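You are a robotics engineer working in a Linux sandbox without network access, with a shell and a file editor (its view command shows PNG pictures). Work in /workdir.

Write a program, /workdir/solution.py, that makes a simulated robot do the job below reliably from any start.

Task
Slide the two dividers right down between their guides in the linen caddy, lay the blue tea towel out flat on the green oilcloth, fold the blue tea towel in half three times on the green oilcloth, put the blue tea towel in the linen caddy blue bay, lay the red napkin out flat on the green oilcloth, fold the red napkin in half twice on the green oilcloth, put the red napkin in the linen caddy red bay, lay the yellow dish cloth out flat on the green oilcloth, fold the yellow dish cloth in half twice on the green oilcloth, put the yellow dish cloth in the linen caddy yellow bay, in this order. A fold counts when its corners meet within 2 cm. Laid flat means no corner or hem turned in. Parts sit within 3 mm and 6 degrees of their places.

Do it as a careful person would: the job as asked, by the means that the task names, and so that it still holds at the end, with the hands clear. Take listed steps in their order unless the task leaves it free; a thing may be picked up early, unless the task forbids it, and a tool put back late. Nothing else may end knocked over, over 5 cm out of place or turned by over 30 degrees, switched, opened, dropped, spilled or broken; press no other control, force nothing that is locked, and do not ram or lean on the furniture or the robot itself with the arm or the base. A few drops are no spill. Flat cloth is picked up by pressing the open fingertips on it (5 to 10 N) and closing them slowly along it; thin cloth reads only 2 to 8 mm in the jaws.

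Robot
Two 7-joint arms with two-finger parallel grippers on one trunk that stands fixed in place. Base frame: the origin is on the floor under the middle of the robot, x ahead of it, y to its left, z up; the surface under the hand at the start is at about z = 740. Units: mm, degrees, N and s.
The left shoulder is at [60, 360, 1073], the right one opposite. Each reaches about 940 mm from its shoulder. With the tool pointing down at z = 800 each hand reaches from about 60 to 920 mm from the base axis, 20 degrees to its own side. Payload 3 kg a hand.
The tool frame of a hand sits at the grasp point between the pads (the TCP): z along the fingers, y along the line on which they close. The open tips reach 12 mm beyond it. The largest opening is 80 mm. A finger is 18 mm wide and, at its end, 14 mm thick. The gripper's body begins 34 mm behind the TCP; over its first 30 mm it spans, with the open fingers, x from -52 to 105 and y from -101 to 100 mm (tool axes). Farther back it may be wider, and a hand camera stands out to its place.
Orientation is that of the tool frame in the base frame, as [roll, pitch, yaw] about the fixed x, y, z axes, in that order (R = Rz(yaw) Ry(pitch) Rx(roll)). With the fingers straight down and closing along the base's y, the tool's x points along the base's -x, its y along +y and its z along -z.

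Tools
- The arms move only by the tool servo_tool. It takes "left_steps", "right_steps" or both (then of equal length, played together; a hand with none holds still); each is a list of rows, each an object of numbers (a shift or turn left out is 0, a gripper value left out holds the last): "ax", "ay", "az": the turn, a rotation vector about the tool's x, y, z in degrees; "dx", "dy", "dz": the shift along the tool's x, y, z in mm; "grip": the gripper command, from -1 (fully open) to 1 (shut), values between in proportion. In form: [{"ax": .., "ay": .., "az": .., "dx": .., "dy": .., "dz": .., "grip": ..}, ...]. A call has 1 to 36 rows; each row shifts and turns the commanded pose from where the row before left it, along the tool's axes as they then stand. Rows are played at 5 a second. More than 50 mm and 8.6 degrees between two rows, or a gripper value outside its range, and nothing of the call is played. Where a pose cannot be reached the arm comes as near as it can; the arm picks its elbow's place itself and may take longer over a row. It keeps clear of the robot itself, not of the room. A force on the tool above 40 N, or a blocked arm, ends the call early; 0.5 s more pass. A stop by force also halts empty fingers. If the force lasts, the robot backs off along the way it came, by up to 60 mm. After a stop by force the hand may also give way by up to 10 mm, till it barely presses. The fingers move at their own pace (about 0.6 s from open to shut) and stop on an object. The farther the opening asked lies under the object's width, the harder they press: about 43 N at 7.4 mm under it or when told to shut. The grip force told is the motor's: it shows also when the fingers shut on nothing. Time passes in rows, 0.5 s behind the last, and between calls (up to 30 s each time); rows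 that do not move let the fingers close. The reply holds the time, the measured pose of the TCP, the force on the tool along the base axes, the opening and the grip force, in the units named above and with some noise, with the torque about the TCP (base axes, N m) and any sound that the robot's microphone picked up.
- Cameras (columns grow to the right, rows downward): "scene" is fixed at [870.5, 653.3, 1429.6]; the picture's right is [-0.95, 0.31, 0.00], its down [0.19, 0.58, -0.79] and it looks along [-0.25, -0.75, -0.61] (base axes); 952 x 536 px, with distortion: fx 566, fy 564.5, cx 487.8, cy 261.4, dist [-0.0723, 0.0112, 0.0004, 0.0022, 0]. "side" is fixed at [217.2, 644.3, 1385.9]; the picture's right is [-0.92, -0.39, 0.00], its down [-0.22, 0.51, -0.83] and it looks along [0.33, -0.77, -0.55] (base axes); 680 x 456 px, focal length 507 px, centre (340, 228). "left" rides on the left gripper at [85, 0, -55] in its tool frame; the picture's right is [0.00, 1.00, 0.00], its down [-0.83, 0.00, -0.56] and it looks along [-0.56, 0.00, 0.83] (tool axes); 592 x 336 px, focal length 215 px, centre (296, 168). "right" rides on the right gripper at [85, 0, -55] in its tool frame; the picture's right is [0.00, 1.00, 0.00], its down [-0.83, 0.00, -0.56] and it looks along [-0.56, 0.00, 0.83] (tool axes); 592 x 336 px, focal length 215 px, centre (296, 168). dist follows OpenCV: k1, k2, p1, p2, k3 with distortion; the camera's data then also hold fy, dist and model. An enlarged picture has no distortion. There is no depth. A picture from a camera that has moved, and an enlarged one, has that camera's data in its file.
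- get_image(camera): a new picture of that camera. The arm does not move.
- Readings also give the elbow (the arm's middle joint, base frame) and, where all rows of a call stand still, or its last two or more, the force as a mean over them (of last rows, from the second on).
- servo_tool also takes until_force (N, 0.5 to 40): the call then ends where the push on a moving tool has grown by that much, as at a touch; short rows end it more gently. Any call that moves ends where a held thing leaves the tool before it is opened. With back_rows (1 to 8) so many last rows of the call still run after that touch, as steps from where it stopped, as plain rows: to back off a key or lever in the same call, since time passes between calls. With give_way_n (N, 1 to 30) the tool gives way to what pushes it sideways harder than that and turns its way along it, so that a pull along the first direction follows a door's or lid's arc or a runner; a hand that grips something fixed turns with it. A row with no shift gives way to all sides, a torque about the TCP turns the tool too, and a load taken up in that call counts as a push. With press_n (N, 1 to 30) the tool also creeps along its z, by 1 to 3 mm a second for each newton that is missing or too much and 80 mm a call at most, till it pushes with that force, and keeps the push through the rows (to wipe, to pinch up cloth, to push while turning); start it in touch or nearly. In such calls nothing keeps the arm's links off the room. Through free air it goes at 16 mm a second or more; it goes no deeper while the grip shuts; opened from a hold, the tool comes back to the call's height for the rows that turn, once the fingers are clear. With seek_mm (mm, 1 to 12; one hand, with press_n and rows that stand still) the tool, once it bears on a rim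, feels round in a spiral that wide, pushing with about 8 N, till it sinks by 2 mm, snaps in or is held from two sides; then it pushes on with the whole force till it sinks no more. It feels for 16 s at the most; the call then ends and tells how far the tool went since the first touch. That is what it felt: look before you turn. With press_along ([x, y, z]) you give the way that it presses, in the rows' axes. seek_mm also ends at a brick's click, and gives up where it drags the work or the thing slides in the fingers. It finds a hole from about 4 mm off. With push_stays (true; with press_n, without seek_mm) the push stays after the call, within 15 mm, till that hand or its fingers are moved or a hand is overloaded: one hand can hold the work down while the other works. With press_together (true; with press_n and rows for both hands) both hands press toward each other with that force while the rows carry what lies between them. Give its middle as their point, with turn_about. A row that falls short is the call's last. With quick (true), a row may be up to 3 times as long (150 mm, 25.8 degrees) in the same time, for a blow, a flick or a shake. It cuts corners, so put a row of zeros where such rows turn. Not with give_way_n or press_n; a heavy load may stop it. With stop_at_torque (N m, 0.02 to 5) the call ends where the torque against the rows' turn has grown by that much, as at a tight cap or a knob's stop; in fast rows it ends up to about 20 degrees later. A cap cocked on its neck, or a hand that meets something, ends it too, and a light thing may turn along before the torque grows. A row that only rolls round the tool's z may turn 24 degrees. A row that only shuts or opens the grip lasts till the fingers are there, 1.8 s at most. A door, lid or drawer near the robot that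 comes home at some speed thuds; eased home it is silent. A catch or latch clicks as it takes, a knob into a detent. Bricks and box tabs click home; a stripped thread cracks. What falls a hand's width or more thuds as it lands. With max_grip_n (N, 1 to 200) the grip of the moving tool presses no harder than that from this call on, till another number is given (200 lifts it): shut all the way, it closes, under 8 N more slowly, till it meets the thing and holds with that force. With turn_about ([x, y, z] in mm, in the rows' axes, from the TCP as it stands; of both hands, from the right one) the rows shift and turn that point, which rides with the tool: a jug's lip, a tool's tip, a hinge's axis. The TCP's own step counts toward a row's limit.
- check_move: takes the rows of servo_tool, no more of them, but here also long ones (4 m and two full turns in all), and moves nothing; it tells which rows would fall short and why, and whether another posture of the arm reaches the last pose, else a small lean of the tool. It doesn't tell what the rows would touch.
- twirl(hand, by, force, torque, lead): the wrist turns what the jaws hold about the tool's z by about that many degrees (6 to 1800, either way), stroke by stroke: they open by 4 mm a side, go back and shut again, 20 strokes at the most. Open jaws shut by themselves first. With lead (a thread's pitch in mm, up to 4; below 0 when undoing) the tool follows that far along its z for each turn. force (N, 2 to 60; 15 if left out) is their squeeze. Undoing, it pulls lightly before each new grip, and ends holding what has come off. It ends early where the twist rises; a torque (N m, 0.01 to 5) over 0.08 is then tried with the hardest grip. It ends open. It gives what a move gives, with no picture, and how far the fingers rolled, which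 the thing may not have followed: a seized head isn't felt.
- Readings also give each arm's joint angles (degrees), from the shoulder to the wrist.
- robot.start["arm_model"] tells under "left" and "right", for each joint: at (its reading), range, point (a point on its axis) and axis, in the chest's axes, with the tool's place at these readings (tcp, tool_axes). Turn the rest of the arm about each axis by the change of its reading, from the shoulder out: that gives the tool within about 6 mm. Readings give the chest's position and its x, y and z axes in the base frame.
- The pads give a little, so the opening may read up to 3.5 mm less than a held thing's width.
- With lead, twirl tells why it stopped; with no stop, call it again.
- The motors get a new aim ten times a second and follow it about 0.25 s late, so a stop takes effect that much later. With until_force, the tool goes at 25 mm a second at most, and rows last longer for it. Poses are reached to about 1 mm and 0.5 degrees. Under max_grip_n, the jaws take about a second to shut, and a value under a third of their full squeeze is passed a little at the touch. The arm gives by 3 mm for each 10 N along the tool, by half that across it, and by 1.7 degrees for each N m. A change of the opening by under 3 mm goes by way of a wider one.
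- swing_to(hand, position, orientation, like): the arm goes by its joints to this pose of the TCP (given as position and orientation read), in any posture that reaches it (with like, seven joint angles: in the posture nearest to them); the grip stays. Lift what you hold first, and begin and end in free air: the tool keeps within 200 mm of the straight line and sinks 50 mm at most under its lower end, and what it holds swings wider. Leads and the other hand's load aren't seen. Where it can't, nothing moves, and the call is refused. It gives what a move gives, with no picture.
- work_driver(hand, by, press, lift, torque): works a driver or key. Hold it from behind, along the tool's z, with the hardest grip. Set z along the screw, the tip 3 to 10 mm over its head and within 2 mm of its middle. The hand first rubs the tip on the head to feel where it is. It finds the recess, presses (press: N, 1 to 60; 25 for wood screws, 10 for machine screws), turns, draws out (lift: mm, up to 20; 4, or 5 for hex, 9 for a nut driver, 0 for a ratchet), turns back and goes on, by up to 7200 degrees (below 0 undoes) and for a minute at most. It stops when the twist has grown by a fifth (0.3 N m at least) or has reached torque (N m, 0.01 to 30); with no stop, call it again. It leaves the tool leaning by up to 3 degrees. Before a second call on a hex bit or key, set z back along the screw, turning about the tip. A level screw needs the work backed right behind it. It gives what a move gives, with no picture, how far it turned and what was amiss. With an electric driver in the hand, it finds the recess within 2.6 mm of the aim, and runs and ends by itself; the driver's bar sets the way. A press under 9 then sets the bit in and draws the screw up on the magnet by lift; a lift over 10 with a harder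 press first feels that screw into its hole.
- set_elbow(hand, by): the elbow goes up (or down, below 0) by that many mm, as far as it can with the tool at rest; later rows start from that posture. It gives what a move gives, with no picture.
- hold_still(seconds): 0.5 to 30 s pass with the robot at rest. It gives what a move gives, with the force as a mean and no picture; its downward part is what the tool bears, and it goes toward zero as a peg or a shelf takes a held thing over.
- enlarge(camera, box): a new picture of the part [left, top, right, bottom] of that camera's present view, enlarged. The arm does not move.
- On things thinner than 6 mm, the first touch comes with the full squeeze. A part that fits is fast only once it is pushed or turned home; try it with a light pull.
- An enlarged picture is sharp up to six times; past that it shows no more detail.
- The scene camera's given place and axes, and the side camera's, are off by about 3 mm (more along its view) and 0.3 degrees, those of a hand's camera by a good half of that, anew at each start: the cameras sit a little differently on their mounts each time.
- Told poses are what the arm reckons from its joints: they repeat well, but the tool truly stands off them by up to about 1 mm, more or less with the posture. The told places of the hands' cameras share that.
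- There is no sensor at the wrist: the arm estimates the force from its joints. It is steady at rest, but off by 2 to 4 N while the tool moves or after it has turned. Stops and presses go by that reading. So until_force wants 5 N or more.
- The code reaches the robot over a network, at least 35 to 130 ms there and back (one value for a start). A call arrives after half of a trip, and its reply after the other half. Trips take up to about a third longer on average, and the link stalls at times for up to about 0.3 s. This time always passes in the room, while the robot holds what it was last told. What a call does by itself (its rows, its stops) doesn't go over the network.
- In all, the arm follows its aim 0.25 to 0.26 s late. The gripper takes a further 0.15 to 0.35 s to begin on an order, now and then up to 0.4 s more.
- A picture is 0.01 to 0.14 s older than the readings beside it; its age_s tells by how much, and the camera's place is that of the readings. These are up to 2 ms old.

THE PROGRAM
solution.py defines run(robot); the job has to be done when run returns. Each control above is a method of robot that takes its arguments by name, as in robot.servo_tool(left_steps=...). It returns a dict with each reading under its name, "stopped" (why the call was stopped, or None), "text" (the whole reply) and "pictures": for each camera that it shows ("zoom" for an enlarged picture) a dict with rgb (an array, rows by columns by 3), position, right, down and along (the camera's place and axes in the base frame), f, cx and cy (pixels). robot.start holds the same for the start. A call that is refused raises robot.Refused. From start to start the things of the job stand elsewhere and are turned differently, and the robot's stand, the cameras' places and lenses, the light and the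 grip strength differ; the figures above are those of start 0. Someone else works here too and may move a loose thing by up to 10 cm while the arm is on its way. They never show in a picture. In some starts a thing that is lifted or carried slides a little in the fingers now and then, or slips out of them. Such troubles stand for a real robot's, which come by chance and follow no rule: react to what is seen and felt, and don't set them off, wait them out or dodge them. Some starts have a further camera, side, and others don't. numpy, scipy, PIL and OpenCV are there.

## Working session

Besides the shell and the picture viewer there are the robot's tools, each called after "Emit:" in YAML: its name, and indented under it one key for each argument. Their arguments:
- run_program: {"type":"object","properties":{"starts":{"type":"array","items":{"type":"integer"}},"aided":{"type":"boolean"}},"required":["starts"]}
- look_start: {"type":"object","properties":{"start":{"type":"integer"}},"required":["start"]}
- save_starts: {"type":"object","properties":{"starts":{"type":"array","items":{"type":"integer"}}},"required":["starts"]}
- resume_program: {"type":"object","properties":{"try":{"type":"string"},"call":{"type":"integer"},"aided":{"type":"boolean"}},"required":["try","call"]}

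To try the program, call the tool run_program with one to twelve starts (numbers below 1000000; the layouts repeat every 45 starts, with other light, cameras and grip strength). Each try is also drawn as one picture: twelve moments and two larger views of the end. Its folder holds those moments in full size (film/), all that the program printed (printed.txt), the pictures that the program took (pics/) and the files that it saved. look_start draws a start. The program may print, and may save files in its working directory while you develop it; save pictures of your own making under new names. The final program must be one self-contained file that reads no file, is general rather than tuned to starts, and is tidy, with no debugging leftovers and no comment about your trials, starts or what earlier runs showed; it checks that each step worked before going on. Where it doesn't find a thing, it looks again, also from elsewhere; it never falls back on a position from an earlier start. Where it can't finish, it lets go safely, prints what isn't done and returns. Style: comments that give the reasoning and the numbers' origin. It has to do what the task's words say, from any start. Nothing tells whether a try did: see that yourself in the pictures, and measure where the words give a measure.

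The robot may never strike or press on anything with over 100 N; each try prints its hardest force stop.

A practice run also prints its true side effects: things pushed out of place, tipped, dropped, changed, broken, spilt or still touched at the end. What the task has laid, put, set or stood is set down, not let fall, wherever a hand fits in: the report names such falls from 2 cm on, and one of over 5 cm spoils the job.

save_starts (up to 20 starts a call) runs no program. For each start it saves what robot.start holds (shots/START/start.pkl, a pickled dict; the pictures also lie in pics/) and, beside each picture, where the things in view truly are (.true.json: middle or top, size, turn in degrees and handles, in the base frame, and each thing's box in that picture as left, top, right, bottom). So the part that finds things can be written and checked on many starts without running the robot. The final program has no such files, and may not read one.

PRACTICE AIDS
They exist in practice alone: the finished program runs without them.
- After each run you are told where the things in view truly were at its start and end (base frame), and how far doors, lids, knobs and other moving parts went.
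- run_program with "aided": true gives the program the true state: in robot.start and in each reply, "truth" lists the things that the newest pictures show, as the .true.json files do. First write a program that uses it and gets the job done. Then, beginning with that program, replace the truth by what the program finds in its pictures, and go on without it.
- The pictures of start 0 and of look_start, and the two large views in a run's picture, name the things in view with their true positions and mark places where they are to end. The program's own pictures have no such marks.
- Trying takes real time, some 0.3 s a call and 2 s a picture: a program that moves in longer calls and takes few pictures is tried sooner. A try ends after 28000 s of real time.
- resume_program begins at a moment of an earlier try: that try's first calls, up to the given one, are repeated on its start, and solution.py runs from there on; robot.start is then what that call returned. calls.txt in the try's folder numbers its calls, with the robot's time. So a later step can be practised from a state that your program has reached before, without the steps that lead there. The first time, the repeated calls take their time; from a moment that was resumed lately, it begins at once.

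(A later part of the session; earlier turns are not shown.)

```bash
cd /workdir; cat src/65_fold.py
```

```text
# ---------------------------------------------------------------------------------------------
# Folding, and putting away
# ---------------------------------------------------------------------------------------------

class Folder(Pincher):
    """The first fold is made by pinching its crease and lifting till the halves hang side by side:
    so they come out even by themselves. Such a pinch loses the lower layers of a folded cloth, so
    for the later folds one end is slid over the table's edge, clamped flat and turned like a page."""

    # ----- the first fold

    def crease(self, frame, sides, jaws):
        """The best way to pinch the line from the middle of one of these sides to the opposite one.
        Upright fingers slip least, so they lean only as far as the wrists need room."""
        found = []
        for side, splay in itertools.product(sides, (-12, -7, 0, 4, 7, 10, 14)):
            ends = [frame.along(k, [0.5])[0] - frame.normals[k] * 17 for k in (side, (side + 2) % 4)]
            for left, right in (ends, ends[::-1]):
                span = Span((left + right) / 2, wrap(heading(left - right), 90), dist(left, right), splay)
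                stances = each(facing(span, TOUCH), lambda stance: skimming(stance, jaws, LAYER))
                room = room_between(stances)
                if room > 5 and all(self.bench.fits(hand, stance) for hand, stance in stances.items()):
                    found.append((min(room, 12) - 0.7 * abs(splay) - 0.05 * abs(span.line - 90), span, stances))
        if not found:
            raise Trouble("the crease is out of reach")
        return max(found, key=lambda way: way[0])[1:]

    def take_up(self, stances, jaws):
        grasps = each(stances, lambda stance: Grasp(stance, jaws, 0, 0))
        dbg_draw(grasps, 'M')                                                               #DBG
        self.swoop(stances, jaws)
        self.close(grasps, jaws, 10)
        D.opt['gaps'] = [self.arms.gap(h) for h in stances]; D.opt['shut'] = own(D.last[1].name)   #DBG
        if not all(map(self.holding, stances)):
            self.undo(grasps, jaws)
            return False
        return True

    def draw_on(self, span, hanging, end):
        """Lifts what the hands hold, lowers its hems behind the table's edge and trails it on
        till its middle lies at `end`."""
        top = TOUCH + hanging + 22
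        self.arms.glide(facing(span, top), 0.8 + hanging / 200)
        D.opt.update(up=own(D.last[1].name), upgap=[self.arms.gap(h) for h in HANDS])       #DBG
        square = span._replace(line=90.0)
        legs = self.over_edge(lambda x, z, back: facing(square._replace(centre=vec(x, end[1])), z, back), top, TOUCH + 34, hanging, 18)
        brink, back = vec(self.bench.table_edge - 28, end[1]), -legs.pop(0)[0]["right"].lean[0]
        self.arms.trace(lambda share: facing(span._replace(centre=span.centre + (brink - span.centre) * share,
                                                           line=span.line + (90 - span.line) * share), top, back * share),
                        1.5 + abs(90 - span.line) / 60)
        legs.append((facing(square._replace(centre=end + (hanging / 2, 0)), TOUCH + 18, 18), 130))
        self.arms.follow(self.arms.route(legs))
        D.opt['laid'] = own(D.last[1].name)                                                 #DBG
        if not all(map(self.holding, HANDS)):
            raise Trouble("the cloth slipped out")

    def halve(self, cloth, frame):
        """Halves the cloth's length, and leaves it with its hems on the near side."""
        jaws = 46
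        sides = [k for k in (FAR, LEFT) if frame.lengths[k] > 0.85 * cloth.length]
        span, stances = self.crease(frame, sides, jaws)
        if not self.take_up(stances, jaws):
            return False
        self.draw_on(span, cloth.length / 2 - (jaws / 2 - 5), self.bench.middle - (10, 0))
        self.arms.grip(HANDS, [60])
        self.arms.move(each(self.arms.stances(), lambda stance: stance.moved(UP * 60)), speed=150)
        return True

    # ----- the later folds

    @staticmethod
    def tipped(hand, tips, pitch):
        """A hand with the middle between its finger tips here, its jaws along x and its camera outward."""
        return Stance(tips, -90 * SIDE[hand], (pitch, 0)).drawn_back(12)

    def at_brink(self, hand, y, x, z, gap=80.0):
        """A hand whose lower finger tip is x and z from the table's edge. At a steeper pitch than
        21 degrees, its body would meet the plate on which the arms stand."""
        rise = toward(21) * gap / 2
        return self.tipped(hand, vec(self.bench.table_edge + x + rise[0], y, TABLE + z + rise[1]), 21)

    def slide(self, frame, side, shares, layers, overhang):
        """Presses both finger tips on the stack, and turns and slides it till one side stands out
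        over the table's edge. All layers follow. Returns the y of each hand's hold, which is its
        share along that side, and the way from there to the opposite side."""
        normal, holds = frame.normals[side], frame.along(side, list(shares.values()))
        holds -= np.outer(np.minimum(frame.missing(holds), 8), normal)
        reach = (frame.along((side + 2) % 4, 1 - np.array(list(shares.values()))) - holds).mean(0)
        # The longer sides tell the stack's direction best.
        turn = wrap(-heading(reach * np.linalg.norm(reach) - normal * frame.lengths[side] ** 2), 30)
        offsets = dict(zip(shares, (turned(hold - frame.centre, turn) for hold in holds)))
        # Close to its own shoulder, the right arm cannot fold up far enough.
        lane = self.bench.middle[1]
        while span_of("right", self.at_brink("right", lane + offsets["right"][1], -25, -13).drawn_back(25)) < FOLDED - 10:
            lane += 5
        goal = vec(self.bench.table_edge - overhang - np.mean([offset[0] for offset in offsets.values()]), lane)
        jaws = min(80.0, frame.lengths.min() - 42)
        yaw = wrap(heading(normal), heading(outward("right", frame.centre)) + 35 - turn / 2, 90)

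        def touching(xy, angle):
            return skimming(eased_reach("right", Stance(at(xy, TOUCH), yaw + angle)), jaws, 0.75 * layers * LAYER)

        start = touching(frame.centre, 0)
        dbg_draw({'right': start}, 'slide')                                                 #DBG
        self.arms.follow(self.arms.route([({"right": start.moved(UP * 90), "left": self.bench.aside("left")}, 550),
                                          ({"right": start.moved(UP * 30)}, 300), ({"right": start}, 80)]), jaws)
        self.bear_down({"right": start}, jaws, 7)
        depth = UP * (self.arms.stance("right").spot[2] - start.spot[2] - GIVE * 7)
        # It turns where its corners sweep clear of the table's edge, the stand and the other cloths.
        pivot = self.bench.middle - (30, 5) if abs(turn) > 30 else frame.centre
        steps = np.linspace(0, 1, 2 + int(max(abs(turn) / 13, dist(pivot, frame.centre) / 25)))[1:]
        track = [touching(frame.centre + (pivot - frame.centre) * step, turn * step) for step in eased(steps)]
        track += [touching(pivot + (goal - pivot) * step, turn) for step in eased(np.linspace(0, 1, 4 + int(dist(goal, pivot) / 30))[1:])]
        self.arms.follow({"right": [stance.moved(depth) for stance in track + track[-1:]]}, jaws)
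        D.opt.update(slid=own(D.last[1].name), edge=self.bench.table_edge, hold=[goal + o for o in offsets.values()], reach=reach, over=overhang)   #DBG
        return each(offsets, lambda offset: lane + offset[1]), turned(reach, turn)

    def clamp(self, holds, layers, overhang):
        """The lower finger goes down beside the table's edge and lifts the overhanging hems on its
        pad; then the upper one comes down on them. Nothing buckles, so no layer shifts."""
        def lower_tips(x, z, gap=80.0):
            return {hand: self.at_brink(hand, y, x, z, gap) for hand, y in holds.items()}

        high = 6 + layers
        entry = lower_tips(-overhang - 6, -13)
        self.arms.follow(self.arms.route([
            ({"right": self.arms.stance("right").moved(UP * 45)}, 200),
            ({hand: eased_reach(hand, stance.drawn_back(60)) for hand, stance in entry.items()}, 400),
            (each(entry, lambda stance: stance.drawn_back(25)), 120), (entry, 100),
            (lower_tips(9 - overhang, -13), 40), (lower_tips(-5, 1), 40), (lower_tips(0, high), 40)]), 80)
        for h in holds: prof(self.bench, h)                                                 #DBG
        gaps = [66, 54, 42, 30, 20, 10, 0, 0, 0]
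        self.arms.follow({hand: [lower_tips(0, high, gap + 8)[hand] for gap in gaps] for hand in holds}, gaps)
        D.opt['gaps'] = [self.arms.gap(h) for h in holds]; D.opt['shut'] = own(D.last[1].name); [prof(self.bench, h) for h in holds]   #DBG
        if all(self.arms.gap(hand) > LEAST[layers] for hand in holds):
            return True
        self.arms.grip(holds, [60])
        self.arms.move(each(self.arms.stances(holds), lambda stance: stance.moved(vec(-15, 0, 45))), speed=150)
        return False

    def turn_page(self, frame, side, layers, overhang):
        """Carries one side over to the other, on a way flatter than a circle so that the lower half
        stays down. Corners farther than 110 mm from a hold flop over, and loose ones much sooner;
        so one hand holds close to those, and a wide side takes both hands."""
        width = frame.lengths[side]
        shares = {"left": 32 / width, "right": 1 - 32 / width} if width > 200 else {"right": 1 - opt('inset', *INSET) / width}
        holds, reach = self.slide(frame, side, shares, layers, overhang)
        if not self.clamp(holds, layers, overhang):
            return False
        start = self.arms.stance("right").carry([0, 0, 12]) * (1, 0, 1)
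        end = at(reach + (self.bench.table_edge - overhang - opt('short', *SHORT[layers if len(holds) == 1 else 0]), 0), TABLE + 14 + 2 * layers * LAYER)

        def turning(share):
            tips = start + (end - start) * (1 - math.cos(math.pi * share)) / 2 + UP * 0.35 * dist(start, end) * math.sin(math.pi * share)
            pitch = np.interp(share, (0, 0.6, 1), (21, 15, -12))
            return {hand: eased_reach(hand, self.tipped(hand, tips + (0, y, 0), pitch)) for hand, y in holds.items()}

        self.arms.trace(turning, 2.6)
        D.opt['laid'] = own(D.last[1].name); prof(self.bench)                               #DBG
        if not all(map(self.holding, holds)):
            raise Trouble("the cloth slipped out")
        # The finger on the far side gives way, and the other sweeps the end down.
        sweep = ((6, 1), (14, 3), (22, 4), (26, 4), (40, 2), (54, 2), (58, 30), (58, 60))
        self.arms.follow(each(self.arms.stances(holds), lambda held: [held.moved(vec(x, 0, z)) for x, z in sweep]),
                         [14, 30, 44, 50, 50, 50, 50, 50])
        D.opt['turned'] = own(D.last[1].name)                                               #DBG
        return True

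    def bring_in(self, cloth):
        """Slides a stack that stands out over the table's edge back to where all of it is seen."""
        sight = self.bench.look(cloth)
        if sight and sight.ring[:, 0].min() < self.bench.table_edge + 7:
            start = skimming(eased_reach("right", Stance(at(sight.grid.xy[sight.mask].mean(0), TOUCH))), 60, LAYER)
            self.arms.move({"right": start.moved(UP * 90), "left": self.bench.aside("left")}, {"right": start.moved(UP * 35)}, gap=60)
            self.arms.feel("right", start, 6)
            self.arms.glide({"right": self.arms.stance("right").moved(vec(70, 0, -1.5))}, 1.0)
            sight = self.bench.look(cloth)
        if sight is None:
            raise Trouble(f"the {cloth.name} was lost from sight")
        return sight

    def fold(self, cloth, sight, first=0):
        """Makes all folds, and returns the sight of the bundle. The last fold is across the others,
        so that all layers end in single hems on the bundle's far side, with the corners on the right."""
        for count, side in enumerate({2: (None, LEFT), 3: (None, NEAR, RIGHT)}[cloth.folds]):
            if count < first: continue                                                      #DBG
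            area = sight.area
            size = {2: ((1, 1 / 2), (1 / 2, 1 / 2)), 3: ((1, 1 / 2), (1, 1 / 4), (1 / 2, 1 / 4))}[cloth.folds][count] * vec(cloth.width, cloth.length)
            for miss in range(3):
                frame = Frame(sight.ring)
                D.frame = frame; before = own(cloth.name)                                   #DBG
                done = self.turn_page(frame, side, 2 ** count, opt('over', *OVERHANG) + 3 * miss) if count else self.halve(cloth, frame)
                o = dict(D.opt)                                                             #DBG
                sight, side = self.bring_in(cloth), NEAR
                dbg_fold(self.bench, cloth, sight, frame, 2 ** count, o, before, area)      #DBG
                if done:
                    break
            frame = Frame(sight.ring)
            excess = frame.lengths - np.tile(size[::-1] if count == 2 else size, 2)
            say('excess', excess, frame.missing(frame.corners))                             #DBG
            if not 0.4 < sight.area / area < 0.64 or (excess > ((14, 9, 14, 9) if count == 0 else 28)).any():
                dbg_draw({}, 'bad')                                                         #DBG
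                raise Trouble(f"a fold of the {cloth.name} came out uneven")
        return sight

    # ----- putting away

    def lay_in(self, cloth, length, width, inset):
        """Sets the hanging bundle's crease down at one end of its bay, and lays the rest back from
        there. The hand holds it so far `aside` from its middle. The towel only fits crosswise."""
        bay, _, room = self.bench.bays[cloth.colour]
        yaw, way, first = (90, vec(1, 0), room / 2 - 4) if cloth.width / 2 < room else (0, vec(0, 1), PAINT_HALF)
        first = min(first, length / 2 + 12)
        # Past 32 mm to the right of the caddy's middle, the hand's body would come near the wall.
        last, low = max(first - length + 36, -32 if yaw == 0 else -first), FLOOR + 24 + 2 ** cloth.folds
        high, top = self.bench.HIGH_EDGE + length + 10, FLOOR + length - 12

        def placed(along, z):
            return {"right": eased_reach("right", Stance(at(bay + way * along + turned(vec(0, width / 2 - inset), yaw - 90), z + 12), yaw))}

        self.arms.glide({"right": eased_reach("right", Stance(at(self.arms.stance("right").xy + (95, 0), high + 12), 90))}, 1.6)
        sideshot(self.bench, 'right', length); D.opt['up'] = own(cloth.name); D.opt['upgap'] = self.arms.gap('right')   #DBG
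        # Its lowest part hangs 68 mm over the table, and the left camera sees that displaced by 50 mm.
        # If the clamp has missed some layers, they reach down to the table.
        sight = self.bench.see(cloth, ["left"])
        D.opt['reachdown'] = sight and sight.ring[:, 1].max() - self.arms.stance('right').spot[1] - inset   #DBG
        if sight and sight.ring[:, 1].max() > self.arms.stance("right").spot[1] + inset - 12:
            raise Trouble("the bundle fell open")
        self.over_caddy = True
        # The hanging bundle is 35 to 45 mm thick; it goes to the bay's end only below the rim.
        for along, z, seconds in ((first - 15, high, 2.0), (first - 15, top + 32, 0.6), (first, top + 8, 0.6)):
            self.arms.glide(placed(along, z), seconds)
        self.arms.trace(lambda share: placed(first + (last - first) * math.sin(share * math.pi / 2), low + (top - low)
                                             * math.cos(share * math.pi / 2) * (1 - 0.3 * math.sin(share * math.pi))), 1.8)
        D.opt['laid'] = own(cloth.name); prof(self.bench)                                   #DBG
        if not self.holding("right"):
            raise Trouble("the cloth slipped out")
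        self.arms.follow({"right": [placed(last, low + rise)["right"] for rise in (0, 0, 0, 0, 15, 40, 70)]}, 44)

    def stow(self, cloth, sight):
        """Takes the bundle by its hems, which keeps its corners together, and lays it in its bay."""
        layers, side = 2 ** cloth.folds, FAR
        for miss in range(3):
            frame, overhang = Frame(sight.ring), opt('over', 22, 27) + 3 * miss
            D.frame = frame; before = own(cloth.name)                                       #DBG
            width, inset = frame.lengths[side], opt('inset', *INSET_STOW[cloth.colour])
            holds, reach = self.slide(frame, side, {"right": inset / width}, layers, overhang)
            if self.clamp(holds, layers, overhang):
                self.lay_in(cloth, reach[0], width, inset)
                astray = self.bench.astray_in_caddy(cloth)[1].sum()
                dbg_stow(self.bench, cloth, self.bench.bays[cloth.colour].centre, before, astray)   #DBG
                if astray > 1500:
                    raise Trouble(f"the {cloth.name} hangs out of its bay")
                return
            rec('miss', name=cloth.colour, opt=D.opt, before=before)                        #DBG
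            sight, side = self.bring_in(cloth), NEAR
        raise Trouble(f"the {cloth.name} could not be taken by all its layers")

OVERHANG = (20,24); LEAST={2:1.9,4:3.2,8:4.6}; SHORT = {0:(39,), 2: (38,44), 4: (48,55)}; INSET=(42,); INSET_STOW={'blue':(42,),'red':(48,60),'yellow':(46,)}
```

```bash
cd /workdir; cat src/50_bench.py; python3 dev/an34.py 070 | cut -c1-220
```

```text
# ---------------------------------------------------------------------------------------------
# The table: where the oilcloth and the cloths are, and where the hands may go
# ---------------------------------------------------------------------------------------------

# Sizes as the cloths measure in a picture when they lie flat.
Cloth = namedtuple("Cloth", "name colour length width folds")
CLOTHS = (Cloth("blue tea towel", "blue", 414.0, 294.0, 3),
          Cloth("red napkin", "red", 291.0, 291.0, 2),
          Cloth("yellow dish cloth", "yellow", 255.0, 255.0, 2))

# A bay by its painted floor: the middle, the direction of the caddy's length, and its size that way.
Bay = namedtuple("Bay", "centre way length")
PAINT_HALF, STRIP, RIM = 86.2, 18.0, 15.0   # half a paint's width; bare wood between paints and round them
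# Where an upright divider stands, or is to stand; it runs along `yaw`.
Plate = namedtuple("Plate", "xy yaw")


def in_bay(bay, xy, margin=0.0):
    offsets = np.abs((xy - bay.centre) @ np.array([bay.way, left_of(bay.way)]).T)
    return (offsets < vec(bay.length / 2, PAINT_HALF) + margin).all(-1)


def green(tints):
    """Only the oilcloth has less red and less blue than green, in any light."""
    return (tints[..., 0] < -0.08) & (tints[..., 1] < -0.05)


def dyed(tints, on_green):
    """Which cloth each cell shows, by its tint against the oilcloth's. Wood reads about
    (0.42, 0), so on the bare table red and yellow have to stand out further."""
    red, blue = np.moveaxis(tints, -1, 0)
    return {"blue": (blue > 0.18) & (red < 0.36),
            "red": (red > np.where(on_green, 0.45, 0.7)) & (blue > -0.05),
            "yellow": (red > 0.2) & (red < 0.62) & (blue < np.where(on_green, 0.05, -0.15))}


def painted(tints):
    """Which bay's floor each cell shows. The caddy's wood reads about (0.55, -0.3), and the yellow
    paint (0.45, -0.58)."""
    red, blue = np.moveaxis(tints, -1, 0)
    return {**dyed(tints, False), "yellow": (red > 0.25) & (blue < -0.87 * red)}


class Sight:
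    """One cloth as it lies: its outline, where other cloths are, and how far each place is from
    anything else."""

    def __init__(self, grid, mask, views, others, barred):
        self.grid, self.mask, self.views, self.others = grid, mask, views, grid.xy[others]
        self.area = float(mask.sum()) * grid.cell ** 2
        self.ring = evenly(grid.outline(mask))
        self.vertices = vertices_of(self.ring)
        self.clearance = ndimage.distance_transform_edt(~(others | barred)) * grid.cell

    def parallax(self, corners):
        """By how much the cameras disagree on what is missing at these corners: by under 2.5 mm
        where the cloth lies down, by more where a corner stands up."""
        missing = []
        for view in self.views:
            frame = Frame(evenly(self.grid.outline(largest(view))))
            nearest = [np.linalg.norm(frame.corners - corner, axis=1).argmin() for corner in corners]
            missing.append(frame.missing(frame.corners[nearest]))
        D.opt['stands'] = np.ptp(missing, axis=0)                                           #DBG
        return np.ptp(missing, axis=0)

    def room(self, points):
        return self.grid.read(self.clearance, np.atleast_2d(points)).min()


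class Bench:
    CRUISE = TOUCH + 100.0                  # the hand's underside clears everything on the table
    HIGH_EDGE = TABLE + 58.0                # the dividers stand 52 mm over the table

    def __init__(self, robot):
        self.arms = Arms(robot)
        self.middle = self.half = None      # of the oilcloth
        self.table_edge = None              # the x at which the table begins
        self.bays = {}                      # by colour
        self.stand = None                   # the middle of the dividers' stand
        self.white = {}                     # the oilcloth's tint in each hand's camera

    def zoom(self, hand, points):
        """A picture from a hand's camera, enlarged to the part that holds these points, if any."""
        if points is None:
            return Picture(self.arms.call("get_image", camera=hand)["pictures"][hand])
        pixels = hand_camera(self.arms.stance(hand)).pixels(points)
        box = np.r_[np.clip(pixels.min(0), 0, (560, 316)), np.clip(pixels.max(0), (32, 20), (592, 336))]
        reply = self.arms.call("enlarge", camera=hand, box=[int(edge) for edge in box])
        return Picture(reply["pictures"]["zoom"])

    def find_oilcloth(self):
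        """Looks from high over the middle of the arms' reach, then again from over what it found."""
        guesses = [vec(520, 0), vec(520, -180), vec(660, 0), vec(400, 0), vec(520, 180)]
        for _ in range(8):
            guess = guesses.pop(0)
            self.arms.move({hand: eased_reach(hand, viewpoint(guess + (0, SIDE[hand] * 190), 490))
                            for hand in HANDS}, gap=80)
            grid = Grid(guess, (330, 460), 1.5)
            pictures = {hand: self.zoom(hand, grid.corners(TABLE)) for hand in HANDS}
            tints, mask = {}, np.zeros(grid.shape, bool)
            for hand, picture in pictures.items():
                colours, seen = picture.sample(grid.points(TABLE))
                tints[hand] = tint(cv2.GaussianBlur(colours, (0, 0), 1.0))
                tints[hand][~seen] = 0.0
                mask |= green(tints[hand])
            mask = opened(mask, 3)
            if mask.sum() * grid.cell ** 2 > 4e4:
                low, high = np.percentile(grid.xy[mask & largest(mask)], (0.5, 99.5), axis=0)
                middle, half = (low + high) / 2, (high - low) / 2 + 1.5
                if abs(middle[0] - guess[0]) < 25 and abs(middle[1] - guess[1]) < 120:
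                    self.middle, self.half = middle, half
                    self.white = {hand: np.median(t[mask & green(t)], axis=0) for hand, t in tints.items()}
                    # The table begins where the colour changes most in front of the oilcloth.
                    front = Grid(middle - (half[0] + 22, 0), (16, 180))
                    profile = np.median(pictures["right"].sample(front.points(TABLE))[0], axis=1)
                    self.table_edge = front.xy[np.abs(np.gradient(profile, axis=0)).sum(1).argmax(), 0, 0]
                    return
                guesses.insert(0, middle)
            if not guesses:
                break
        raise Trouble("the oilcloth was not found")

    def find_bays(self, colours=("blue", "yellow", "red")):
        """Finds empty bays by their paint, from above."""
        beside = self.middle - (0, self.half[1] + 120)
        guesses = [beside + shift for shift in ((60, 0), (60, 70), (-40, 0), (170, 0))]
        if self.bays:
            guesses.insert(0, np.mean([self.bays[colour].centre for colour in colours], axis=0))
        for _ in range(8):
            guess = guesses.pop(0)
            self.arms.move({"right": eased_reach("right", viewpoint(guess, 300, 90))})
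            self.arms.raise_elbow("right")
            grid = Grid(guess, (340, 150))
            picture = self.zoom("right", grid.corners(FLOOR))
            snap('k', picture.rgb)                                                          #DBG
            samples, seen = picture.sample(grid.points(FLOOR))
            masks = painted(tint(cv2.GaussianBlur(samples, (0, 0), 1.0)) - self.white["right"])
            seen &= (np.abs(grid.xy - self.middle) > self.half).any(-1) & (grid.xy[..., 0] > self.table_edge)
            found, sound = {}, 0
            for colour in colours:
                mask = largest(opened(masks[colour] & seen, 8))
                if mask.sum() > 3000:
                    centre, size, angle = cv2.minAreaRect(grid.xy[mask].astype(np.float32))
                    way = toward(wrap(angle, 0, 90))
                    length, width = (np.ptp(grid.xy[mask] @ axis) for axis in (way, left_of(way)))
                    found[colour] = Bay(vec(*centre), way, length)
                    sound += abs(width - 2 * PAINT_HALF) < 12 and mask.sum() > 0.6 * length * width
                    say('bay', colour, vec(*centre), round(heading(way), 2), round(length, 1), round(width, 1), round(mask.sum() / length / width, 2))   #DBG
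            if found:
                middle = np.mean([bay.centre for bay in found.values()], axis=0)
                if sound == len(colours) and dist(middle, guess) < 50:
                    if len(colours) == 1:
                        shift = middle - self.bays[colours[0]].centre
                        self.bays = each(self.bays, lambda bay: bay._replace(centre=bay.centre + shift))
                    self.bays.update(found)
                    return
                if dist(middle, guess) > 20:
                    guesses.insert(0, middle)
            if not guesses:
                break
        raise Trouble("the caddy was not found")

    def slots(self):
        """The dividers' places, between the bays, the nearer one first."""
        bays = sorted(self.bays.values(), key=lambda bay: bay.centre[0])
        way = unit(bays[-1].centre - bays[0].centre)
        return [Plate((a.centre + b.centre + way * (a.length - b.length) / 2) / 2, heading(way) + 90)
                for a, b in zip(bays, bays[1:])]

    def in_caddy(self, xy, margin=0.0):
        return np.any([in_bay(bay, xy, RIM + margin) for bay in self.bays.values()], axis=0)

    @property
    def caddy_edge(self):
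        """The y at which the caddy begins."""
        return max(bay.centre[1] + abs(bay.way[1]) * bay.length / 2 for bay in self.bays.values()) + PAINT_HALF + RIM + 1

    def lookout(self, hand):
        """Where a hand waits, with all of the oilcloth in its camera's view."""
        return eased_reach(hand, viewpoint(self.middle + (0, SIDE[hand] * 190), 450))

    def aside(self, hand):
        """Where a hand leaves the whole oilcloth to the other; the right one has a wall beside it."""
        return viewpoint(self.middle + (-30, 380 if hand == "left" else -320), 480)

    def withdraw(self):
        """Both hands rise, open and go to their lookouts; if they hinder each other, they part first."""
        for attempt in range(4):
            now = self.arms.stances()
            apart = unit(now["left"].xy - now["right"].xy) * 25.0 * attempt
            legs = [{hand: eased_reach(hand, stance.moved(SIDE[hand] * apart).level(max(stance.spot[2], self.CRUISE)))
                     for hand, stance in now.items()}]
            goal = {hand: self.lookout(hand) for hand in HANDS}
            if attempt:
                legs += [{hand: goal[hand]} for hand in (HANDS if attempt % 2 else HANDS[::-1])]
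            if all(dist(now[hand].spot, goal[hand].spot) < 5 and self.arms.gap(hand) > 75 for hand in HANDS):
                break
            try:
                tracks = self.arms.route([(leg, 550.0) for leg in legs + [goal]])
                low = [any(track[row].spot[2] < self.CRUISE - 1 for track in tracks.values())
                       for row in range(len(tracks["left"]))]
                self.arms.follow(tracks, np.where(low, max(map(self.arms.gap, HANDS)), 80).clip(0, 80))
                break
            except Trouble as trouble:
                say('WITHDRAW', trouble)                                                    #DBG
                if attempt == 3:
                    raise trouble
        for hand in HANDS:
            self.arms.raise_elbow(hand)

    def see(self, cloth, hands=HANDS, centre=None, height=TABLE + 2.0):
        """The cloth as these hands' cameras see it from where they are, or None. What stands up
        from the table is seen displaced, each camera its own way; only what all see is kept."""
        grid = Grid(self.middle if centre is None else centre, (250, 290))
        offset = grid.xy - self.middle
        on_green = (np.abs(offset) < self.half - 3).all(-1)
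        # The table ends 15 mm before the oilcloth; the stand's corners lie 67 mm from its middle.
        barred = (grid.xy[..., 1] < self.caddy_edge) | (offset[..., 0] < -self.half[0] - 22)
        near_stand = np.linalg.norm(grid.xy - self.stand, axis=-1) < 67
        on_table = grid.xy[..., 0] > self.table_edge + 2
        views, others = [], np.zeros(grid.shape, bool)
        plans = []                                                                          #DBG
        for hand in hands:
            colours, seen = self.zoom(hand, grid.corners(TABLE)).sample(grid.points(height))
            plans.append(colours.clip(0, 255).astype(np.uint8))                             #DBG
            masks = dyed(tint(cv2.GaussianBlur(colours, (0, 0), 0.8)) - self.white[hand], on_green & ~near_stand)
            seen &= on_table
            views.append(closed(opened(masks.pop(cloth.colour) & seen & ~barred, 1), 2))
            for mask in masks.values():
                others |= opened(mask & seen, 3)
        mine = largest(np.all(views, axis=0))
        if mine.sum() < 0.06 * cloth.length * cloth.width:
            return None
        sight = Sight(grid, mine, views, others & ~(grown(mine, 6) | barred | near_stand), barred | near_stand)
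        dbg_sight(self, cloth, sight, plans)                                                #DBG
        return sight

    def look(self, cloth):
        self.withdraw()
        return self.see(cloth)

    def astray_in_caddy(self, cloth):
        """Where the cloth shows in and round the caddy, apart from its own bay, whose paint has its colour."""
        bay = self.bays[cloth.colour]
        self.arms.move({"right": eased_reach("right", viewpoint(bay.centre + (0, 10), 340, 90))}, gap=80)
        self.arms.raise_elbow("right")
        grid = Grid(bay.centre + (0, 20), (230, 150))
        picture = self.zoom("right", grid.corners(FLOOR + 40))
        snap('b', picture.rgb)                                                              #DBG
        colours, seen = picture.sample(grid.points(FLOOR + 40))
        seen &= (grid.xy[..., 0] > self.table_edge + 25) & ~in_bay(bay, grid.xy, 6)
        return grid, opened(painted(tint(cv2.GaussianBlur(colours, (0, 0), 1.0)) - self.white["right"])[cloth.colour] & seen, 4)

    def floor_under(self, points):
        """How low the body of a hand may come at these points."""
        over_caddy = (points[:, 1] < self.caddy_edge + 8) & (points[:, 0] > self.table_edge + 20)
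        return np.where(over_caddy, self.HIGH_EDGE, TABLE + 18)

    def fits(self, hand, stance):
        """In reach, with the hand's body clear of the table and of the caddy."""
        rim = stance.carry(HAND_RIM)
        return reaches(hand, stance) and (rim[:, 2] > self.floor_under(rim)).all()

90 b 25 H25 d35 D+59 A-83 A+85 A-77 i99 b99 c98 A+90 c91 o92 m93 w98 m99 FLAT270s |M1:3 |M2:289 |M4:31 |S:55
90 r 28 31 d50 D+67 A-75 i99 FLAT91s |M1:1 |M2:215 |R napkin came out uneven| b35 D+40 D-43 A+84 w80 A!48 D-49 D+97 c98 c97 o97 c97 A-83 i99 o98 c98 m98 c98 c99 w99 b99 FLAT536s |M1:6 |M2:16 |S:64
90 y 28 14 d32 A-38 A-42 A-45 A-73
91 b 26 H26 d32 D+37 A-92 m94 w87 o86 A-78 i!90 m94 o88 i95 m91 w88 c90 w91 c95 w85 b85 A-82 i101 FLAT388s |M1:1 |M2:284 |M4:24 |S:29
91 r 27 28 d36 d66 D!40 D-41 A-39 A-32 d33 A-54 D+46 A-59 A+58
93 b 25 H25 d35 D+88 m95 o100 FLAT93s |M1:3 |M2:291 |M4:17 |S:20
93 r 7 30 31 d52 D+44 D+43 A-42 D+46 d61 A+89 A-78 i97 w96 c97 w96 c97 c96 w97 o97 m96 o97 o97 m96 b95 A+93 o95 m96 c98 o99 m100 w100 c102 FLAT528s |M1:4 |M2:50 |S:79
93 y 34 29 d47 A+52 A-53 A-55 A-54 D+72 A-76 i102 FLAT191s |M1:4 |M2:15 |S:12
94 b 23 H23 d41 D+53 A-96 b96 A+99 FLAT131s |M1:3 |M2:286 |M4:25 |S:35
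94 r 28 38 d39 A+69 A-78 i96 A+85 o85 o84 w!65 i101 m100 FLAT176s |M1:1 |M2:10 |R aken by all its layers| 26 d53 A-92 w!74 i101 FLAT418s |M1:3 |M2:22 |S:16
94 y 6 34 34 d49 A+49 A-50 A-57 A-58 A-57 A-60 A-34 i69 i71 A-65 i98 o97 w!73 i99 c100 FLAT327s |M1:4 |M2:9 |S:10
95 b 25 H25 d30 D+48 D-83 A+100 w!80 i100 w!82 i99 w!78 i100 w!81 i99 w!78 i99 w!77 i99 w!80 i99 w!78 i99 w!84 i99 w!82 i99 w!79 i99 w!77 i99 w!79 i99 w!82 i99 w!76 i100 w!77 i99 w!78 i99 |X not be laid flat
97 b 26 H26 H26 d!26 d25 d46 D+52 D-90 c94 m90 c96 A+99 w!74 i99 w!76 i99 w!76 i99 w!75 i99 w!76 i99 w!76 i98 w!76 i99 w!76 i99 w!75 i99 w!75 i99 w!76 i99 w!75 i99 w!75 i99 w!75 i99 |X not be laid flat
99 b 28 d37 D-56 D+94 c97 o!100 m99 FLAT153s |M1:4 |R arms would meet| s42 i49 A-42 A-45 A-91 A-75 i102 FLAT330s |M1:4 |R arms would meet| s44 i50 A-86 A+100 FLAT436s |M1:4 |R arms would meet| s41 i50 A-93 A-69 i94 b93 A
103 b 22 d35 A-62 A-74 i86 A-84 i!94 i98 m97 o96 m96 FLAT172s |M1:2 |M2:286 |M4:45 |R  towel came out uneven| b16 d19 d25 d23 d34 D-40 D+34 A-50 A+45 D-53 D+68 D-82 A+82 A-77 i99 FLAT626s |M1:5 |M2:283 |M4:18 |S:23
103 r 28 32 d40 D+50 A-97 FLAT86s |M1:4 |M2:15 |S:30
103 y 31 17 d42 D+51 D-41 A-41 A-44 A-46 d!45 d41 D!36
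108 b 24 H24 H24 d35 A-59 A+66 D-61 A+91 w!68 i90 w!68 i90 w!68 i89 w!65 i90 c91 w!65 i90 w!67 i89 w!67 i89 w!66 i89 w!67 i89 w!65 i91 w!64 i91 w!62 i91 w!64 i92 w!65 i92 w!60 i92 w!65 |X not be laid flat
109 b 24 H24 H24 d24 d37 D+54 A+76 A-69 i92 A+99 FLAT207s |M1:6 |M2:289 |M4:34 |S:50
109 r 31 33 d40 D+75 A+90 o94 m94 w!87 i97 c96 w!91 i99 o99 m99 w97 c98 c96 i98 w90 o90 m91 w88 b89 A-76 i101 FLAT454s |M1:4 |M2:21 |S:25
109 y 29 29 d38 D+51 A-84 A+100 FLAT104s |M1:3 |M2:32 |R  cloth came out uneven| b26 d31 d24 d58 A+75 A-70 i99
117 b 21 d37 D-31 D-50 A+56 A-87 A-78 i100 o!86 A-72 i83 D-84 A+33 D+79 A-72 i100 o98 c100 c101 FLAT411s |M1:4 |M2:287 |R  towel came out uneven| b32 A-79 A+88 A-74 i101 FLAT560s |M1:20 |R  towel came out uneven| b52 A-4
117 r 29 33 d53 D-66 A+84 A-73 i94 w!73 i90 w!73 i92 w!65 i93 w!69 i92 w!68 i93 w!70 i92 w!75 i90 w79 A-74 i94 w!73
119 b 26 H26 H25 d34 D+55 A-91 w94 o89 A+92 o89 w!63 i97 m93 w86 A-79 i98 FLAT284s |M1:4 |M2:288 |M4:35 |R  towel came out uneven| b15 d25 d25 d29 D+47 A-54 A-57 D+50 A-92 c95 w94 o94 w83 A-72 i98 FLAT704s |M1:9 |M2:296 
119 r 28 31 d58 A-96 c98 FLAT71s |M1:3 |M2:40 |R se is now measured one| 18 18 d!19 d39 D+35 A+35 D!54
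```

```bash
cd /workdir; cat dev/an71.py; python3 dev/an71.py 070 r2,y2 slid,shut,laid,after | cut -c1-200
```

```text
import json,sys,glob,numpy as np
np.set_printoptions(precision=0,suppress=True,linewidth=220)
# page turns: x of the corners relative to the table edge at each stage (flap corners first)
for d in sorted(glob.glob(f'runs/{sys.argv[1]}_start*')):
    for l in open(d+'/rec.jsonl'):
        r=json.loads(l); o=r.get('opt',{})
        if r['kind']!='fold' or r['layers']==1 or 'turned' not in o or f"{r['name'][0]}{r['layers']}" not in sys.argv[2]: continue
        e=o['edge']; S={k:np.array(o[k]) for k in ('slid','shut','laid','turned')}; S['after']=np.array(r['after'])
        s=S['slid']; o['hold']=np.atleast_2d(o['hold']); hy=o['hold'][:,1].mean()
        idx=sorted(range(4),key=lambda i:(s[i,0]>e+60,s[i,1]>hy and len(o['hold'])==2,S['shut'][i,2] if s[i,0]<e+60 else s[i,2]))
        f=lambda k:' '.join(f'({S[k][i,0]-e:.0f},{S[k][i,1]-hy:.0f},{S[k][i,2]-740:.0f})' for i in idx)
        print(d[5:].replace('_start',':'),r['name'][0],r['layers'],'g',o['gaps'],'ov',o.get('over'),'sh',o.get('short'),'reach',np.array(o.get('reach',0)),'L',np.array(r['l1']),'e',r['errs'][1],r['errs'][-1])
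        for k in sys.argv[3].split(','): print('    ',k[:4],f(k))
070:103 r 2 g [3.3] ov 20 sh 44 reach [   2. -294.] L [144. 132. 145. 142.] e 11 15
     slid (-14,-35,-9) (-13,-35,-8) (274,-40,5) (278,-39,6)
     shut (-6,-30,18) (-8,-33,22) (257,-44,5) (256,-47,6)
     laid (225,-29,34) (226,-33,39) (257,-44,6) (257,-46,7)
     afte (257,-33,20) (270,-39,18) (257,-44,4) (257,-47,6)
070:109 r 2 g [2.6] ov 20 sh 38 reach [   2. -295.] L [145. 136. 148. 145.] e 5 21
     slid (-20,-37,-4) (-16,-39,-1) (274,-44,1) (270,-44,1)
     shut (-3,-34,28) (-3,-38,33) (272,-44,1) (268,-44,1)
     laid (244,-35,41) (247,-38,45) (271,-44,1) (267,-44,1)
     afte (280,-32,11) (285,-34,12) (271,-44,1) (267,-44,1)
070:109 y 2 g [3.6] ov 20 sh 44 reach [  -1. -259.] L [133. 106. 132. 160.] e 15 32
     slid (-15,-45,-9) (-23,-45,5) (236,-43,1) (233,-42,3)
     shut (-16,-21,17) (10,-25,30) (220,-44,1) (215,-45,3)
     laid (183,-19,40) (212,-25,35) (219,-44,1) (215,-45,3)
     afte (216,-29,27) (244,-32,1) (219,-44,1) (215,-45,3)
070:119 r 2 g [3.6] ov 24 sh 38 reach [  -2. -289.] L [141. 131. 152. 131.] e 7 40
     slid (-16,-40,-14) (-25,-43,-2) (267,-39,2) (266,-38,5)
     shut (-16,-24,2) (-18,-30,21) (258,-42,2) (257,-41,5)
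     laid (206,-26,25) (218,-33,40) (257,-42,2) (256,-41,5)
     afte (221,-36,16) (261,-36,31) (257,-42,1) (256,-41,2)
070:90 r 2 g [2.4] ov 24 sh 38 reach [  -2. -294.] L [140. 143. 218. 271.] e 24 215
     slid (-19,-37,-11) (-24,-39,-3) (269,-40,1) (270,-40,2)
     shut (-18,-38,-23) (-10,-25,8) (262,-43,1) (262,-44,2)
     laid (50,-85,1) (220,-27,28) (262,-43,1) (264,-44,2)
     afte (56,-87,4) (249,-24,26) (263,-43,1) (266,-43,2)
070:90 r 2 g [2.4] ov 20 sh 44 reach [  -1. -291.] L [144. 144. 146. 143.] e 9 16
     slid (-18,-33,-8) (-18,-34,-3) (269,-37,6) (263,-36,13)
     shut (-12,-29,23) (-11,-32,36) (263,-39,6) (254,-39,13)
     laid (217,-24,43) (230,-32,52) (263,-39,6) (253,-39,13)
     afte (258,-29,22) (270,-33,21) (263,-39,6) (256,-41,12)
070:93 r 2 g [3.0] ov 24 sh 44 reach [  -1. -296.] L [144. 149. 147. 144.] e 21 50
     slid (-18,-36,-11) (-18,-34,-3) (274,-42,1) (272,-43,1)
     shut (-16,-24,0) (-0,-27,29) (270,-43,1) (266,-45,1)
     laid (208,-39,8) (238,-27,40) (266,-44,4) (260,-46,1)
     afte (216,-42,12) (256,-25,29) (266,-44,1) (260,-46,1)
070:93 y 2 g [3.5] ov 20 sh 44 reach [   1. -256.] L [127. 129. 128. 133.] e 4 15
     slid (-12,-38,-9) (-18,-38,-3) (240,-35,1) (236,-37,2)
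     shut (-8,-34,20) (-8,-37,31) (238,-35,1) (234,-38,2)
     laid (184,-31,36) (196,-37,42) (230,-37,1) (226,-39,2)
     afte (216,-39,14) (230,-38,11) (230,-37,1) (228,-40,2)
070:94 r 2 g [2.3] ov 20 sh 44 reach [   0. -294.] L [149. 142. 148. 150.] e 8 10
     slid (-17,-38,-4) (-18,-39,-1) (275,-39,1) (274,-40,1)
     shut (-6,-36,26) (-4,-33,39) (272,-41,2) (271,-40,1)
     laid (228,-33,40) (242,-30,49) (268,-42,2) (267,-42,1)
     afte (264,-35,3) (274,-35,2) (268,-42,2) (267,-42,1)
070:94 r 2 g [3.8] ov 24 sh 38 reach [  -3. -296.] L [144. 125. 153. 147.] e 2 22
     slid (-18,-33,-10) (-20,-34,-11) (272,-38,1) (269,-37,2)
     shut (-16,-16,18) (-17,-19,31) (263,-41,1) (260,-40,2)
     laid (223,-15,40) (227,-16,49) (255,-43,2) (253,-43,2)
     afte (266,-28,24) (266,-26,27) (255,-43,1) (253,-44,1)
070:94 y 2 g [2.9] ov 20 sh 44 reach [   2. -259.] L [134. 126. 131. 130.] e 4 9
     slid (-20,-36,-3) (-17,-38,1) (236,-39,1) (237,-36,8)
     shut (-11,-32,26) (-6,-36,30) (232,-41,1) (233,-37,7)
     laid (190,-32,42) (200,-36,41) (224,-44,1) (226,-40,7)
     afte (225,-36,17) (228,-37,13) (224,-45,1) (226,-41,7)
```

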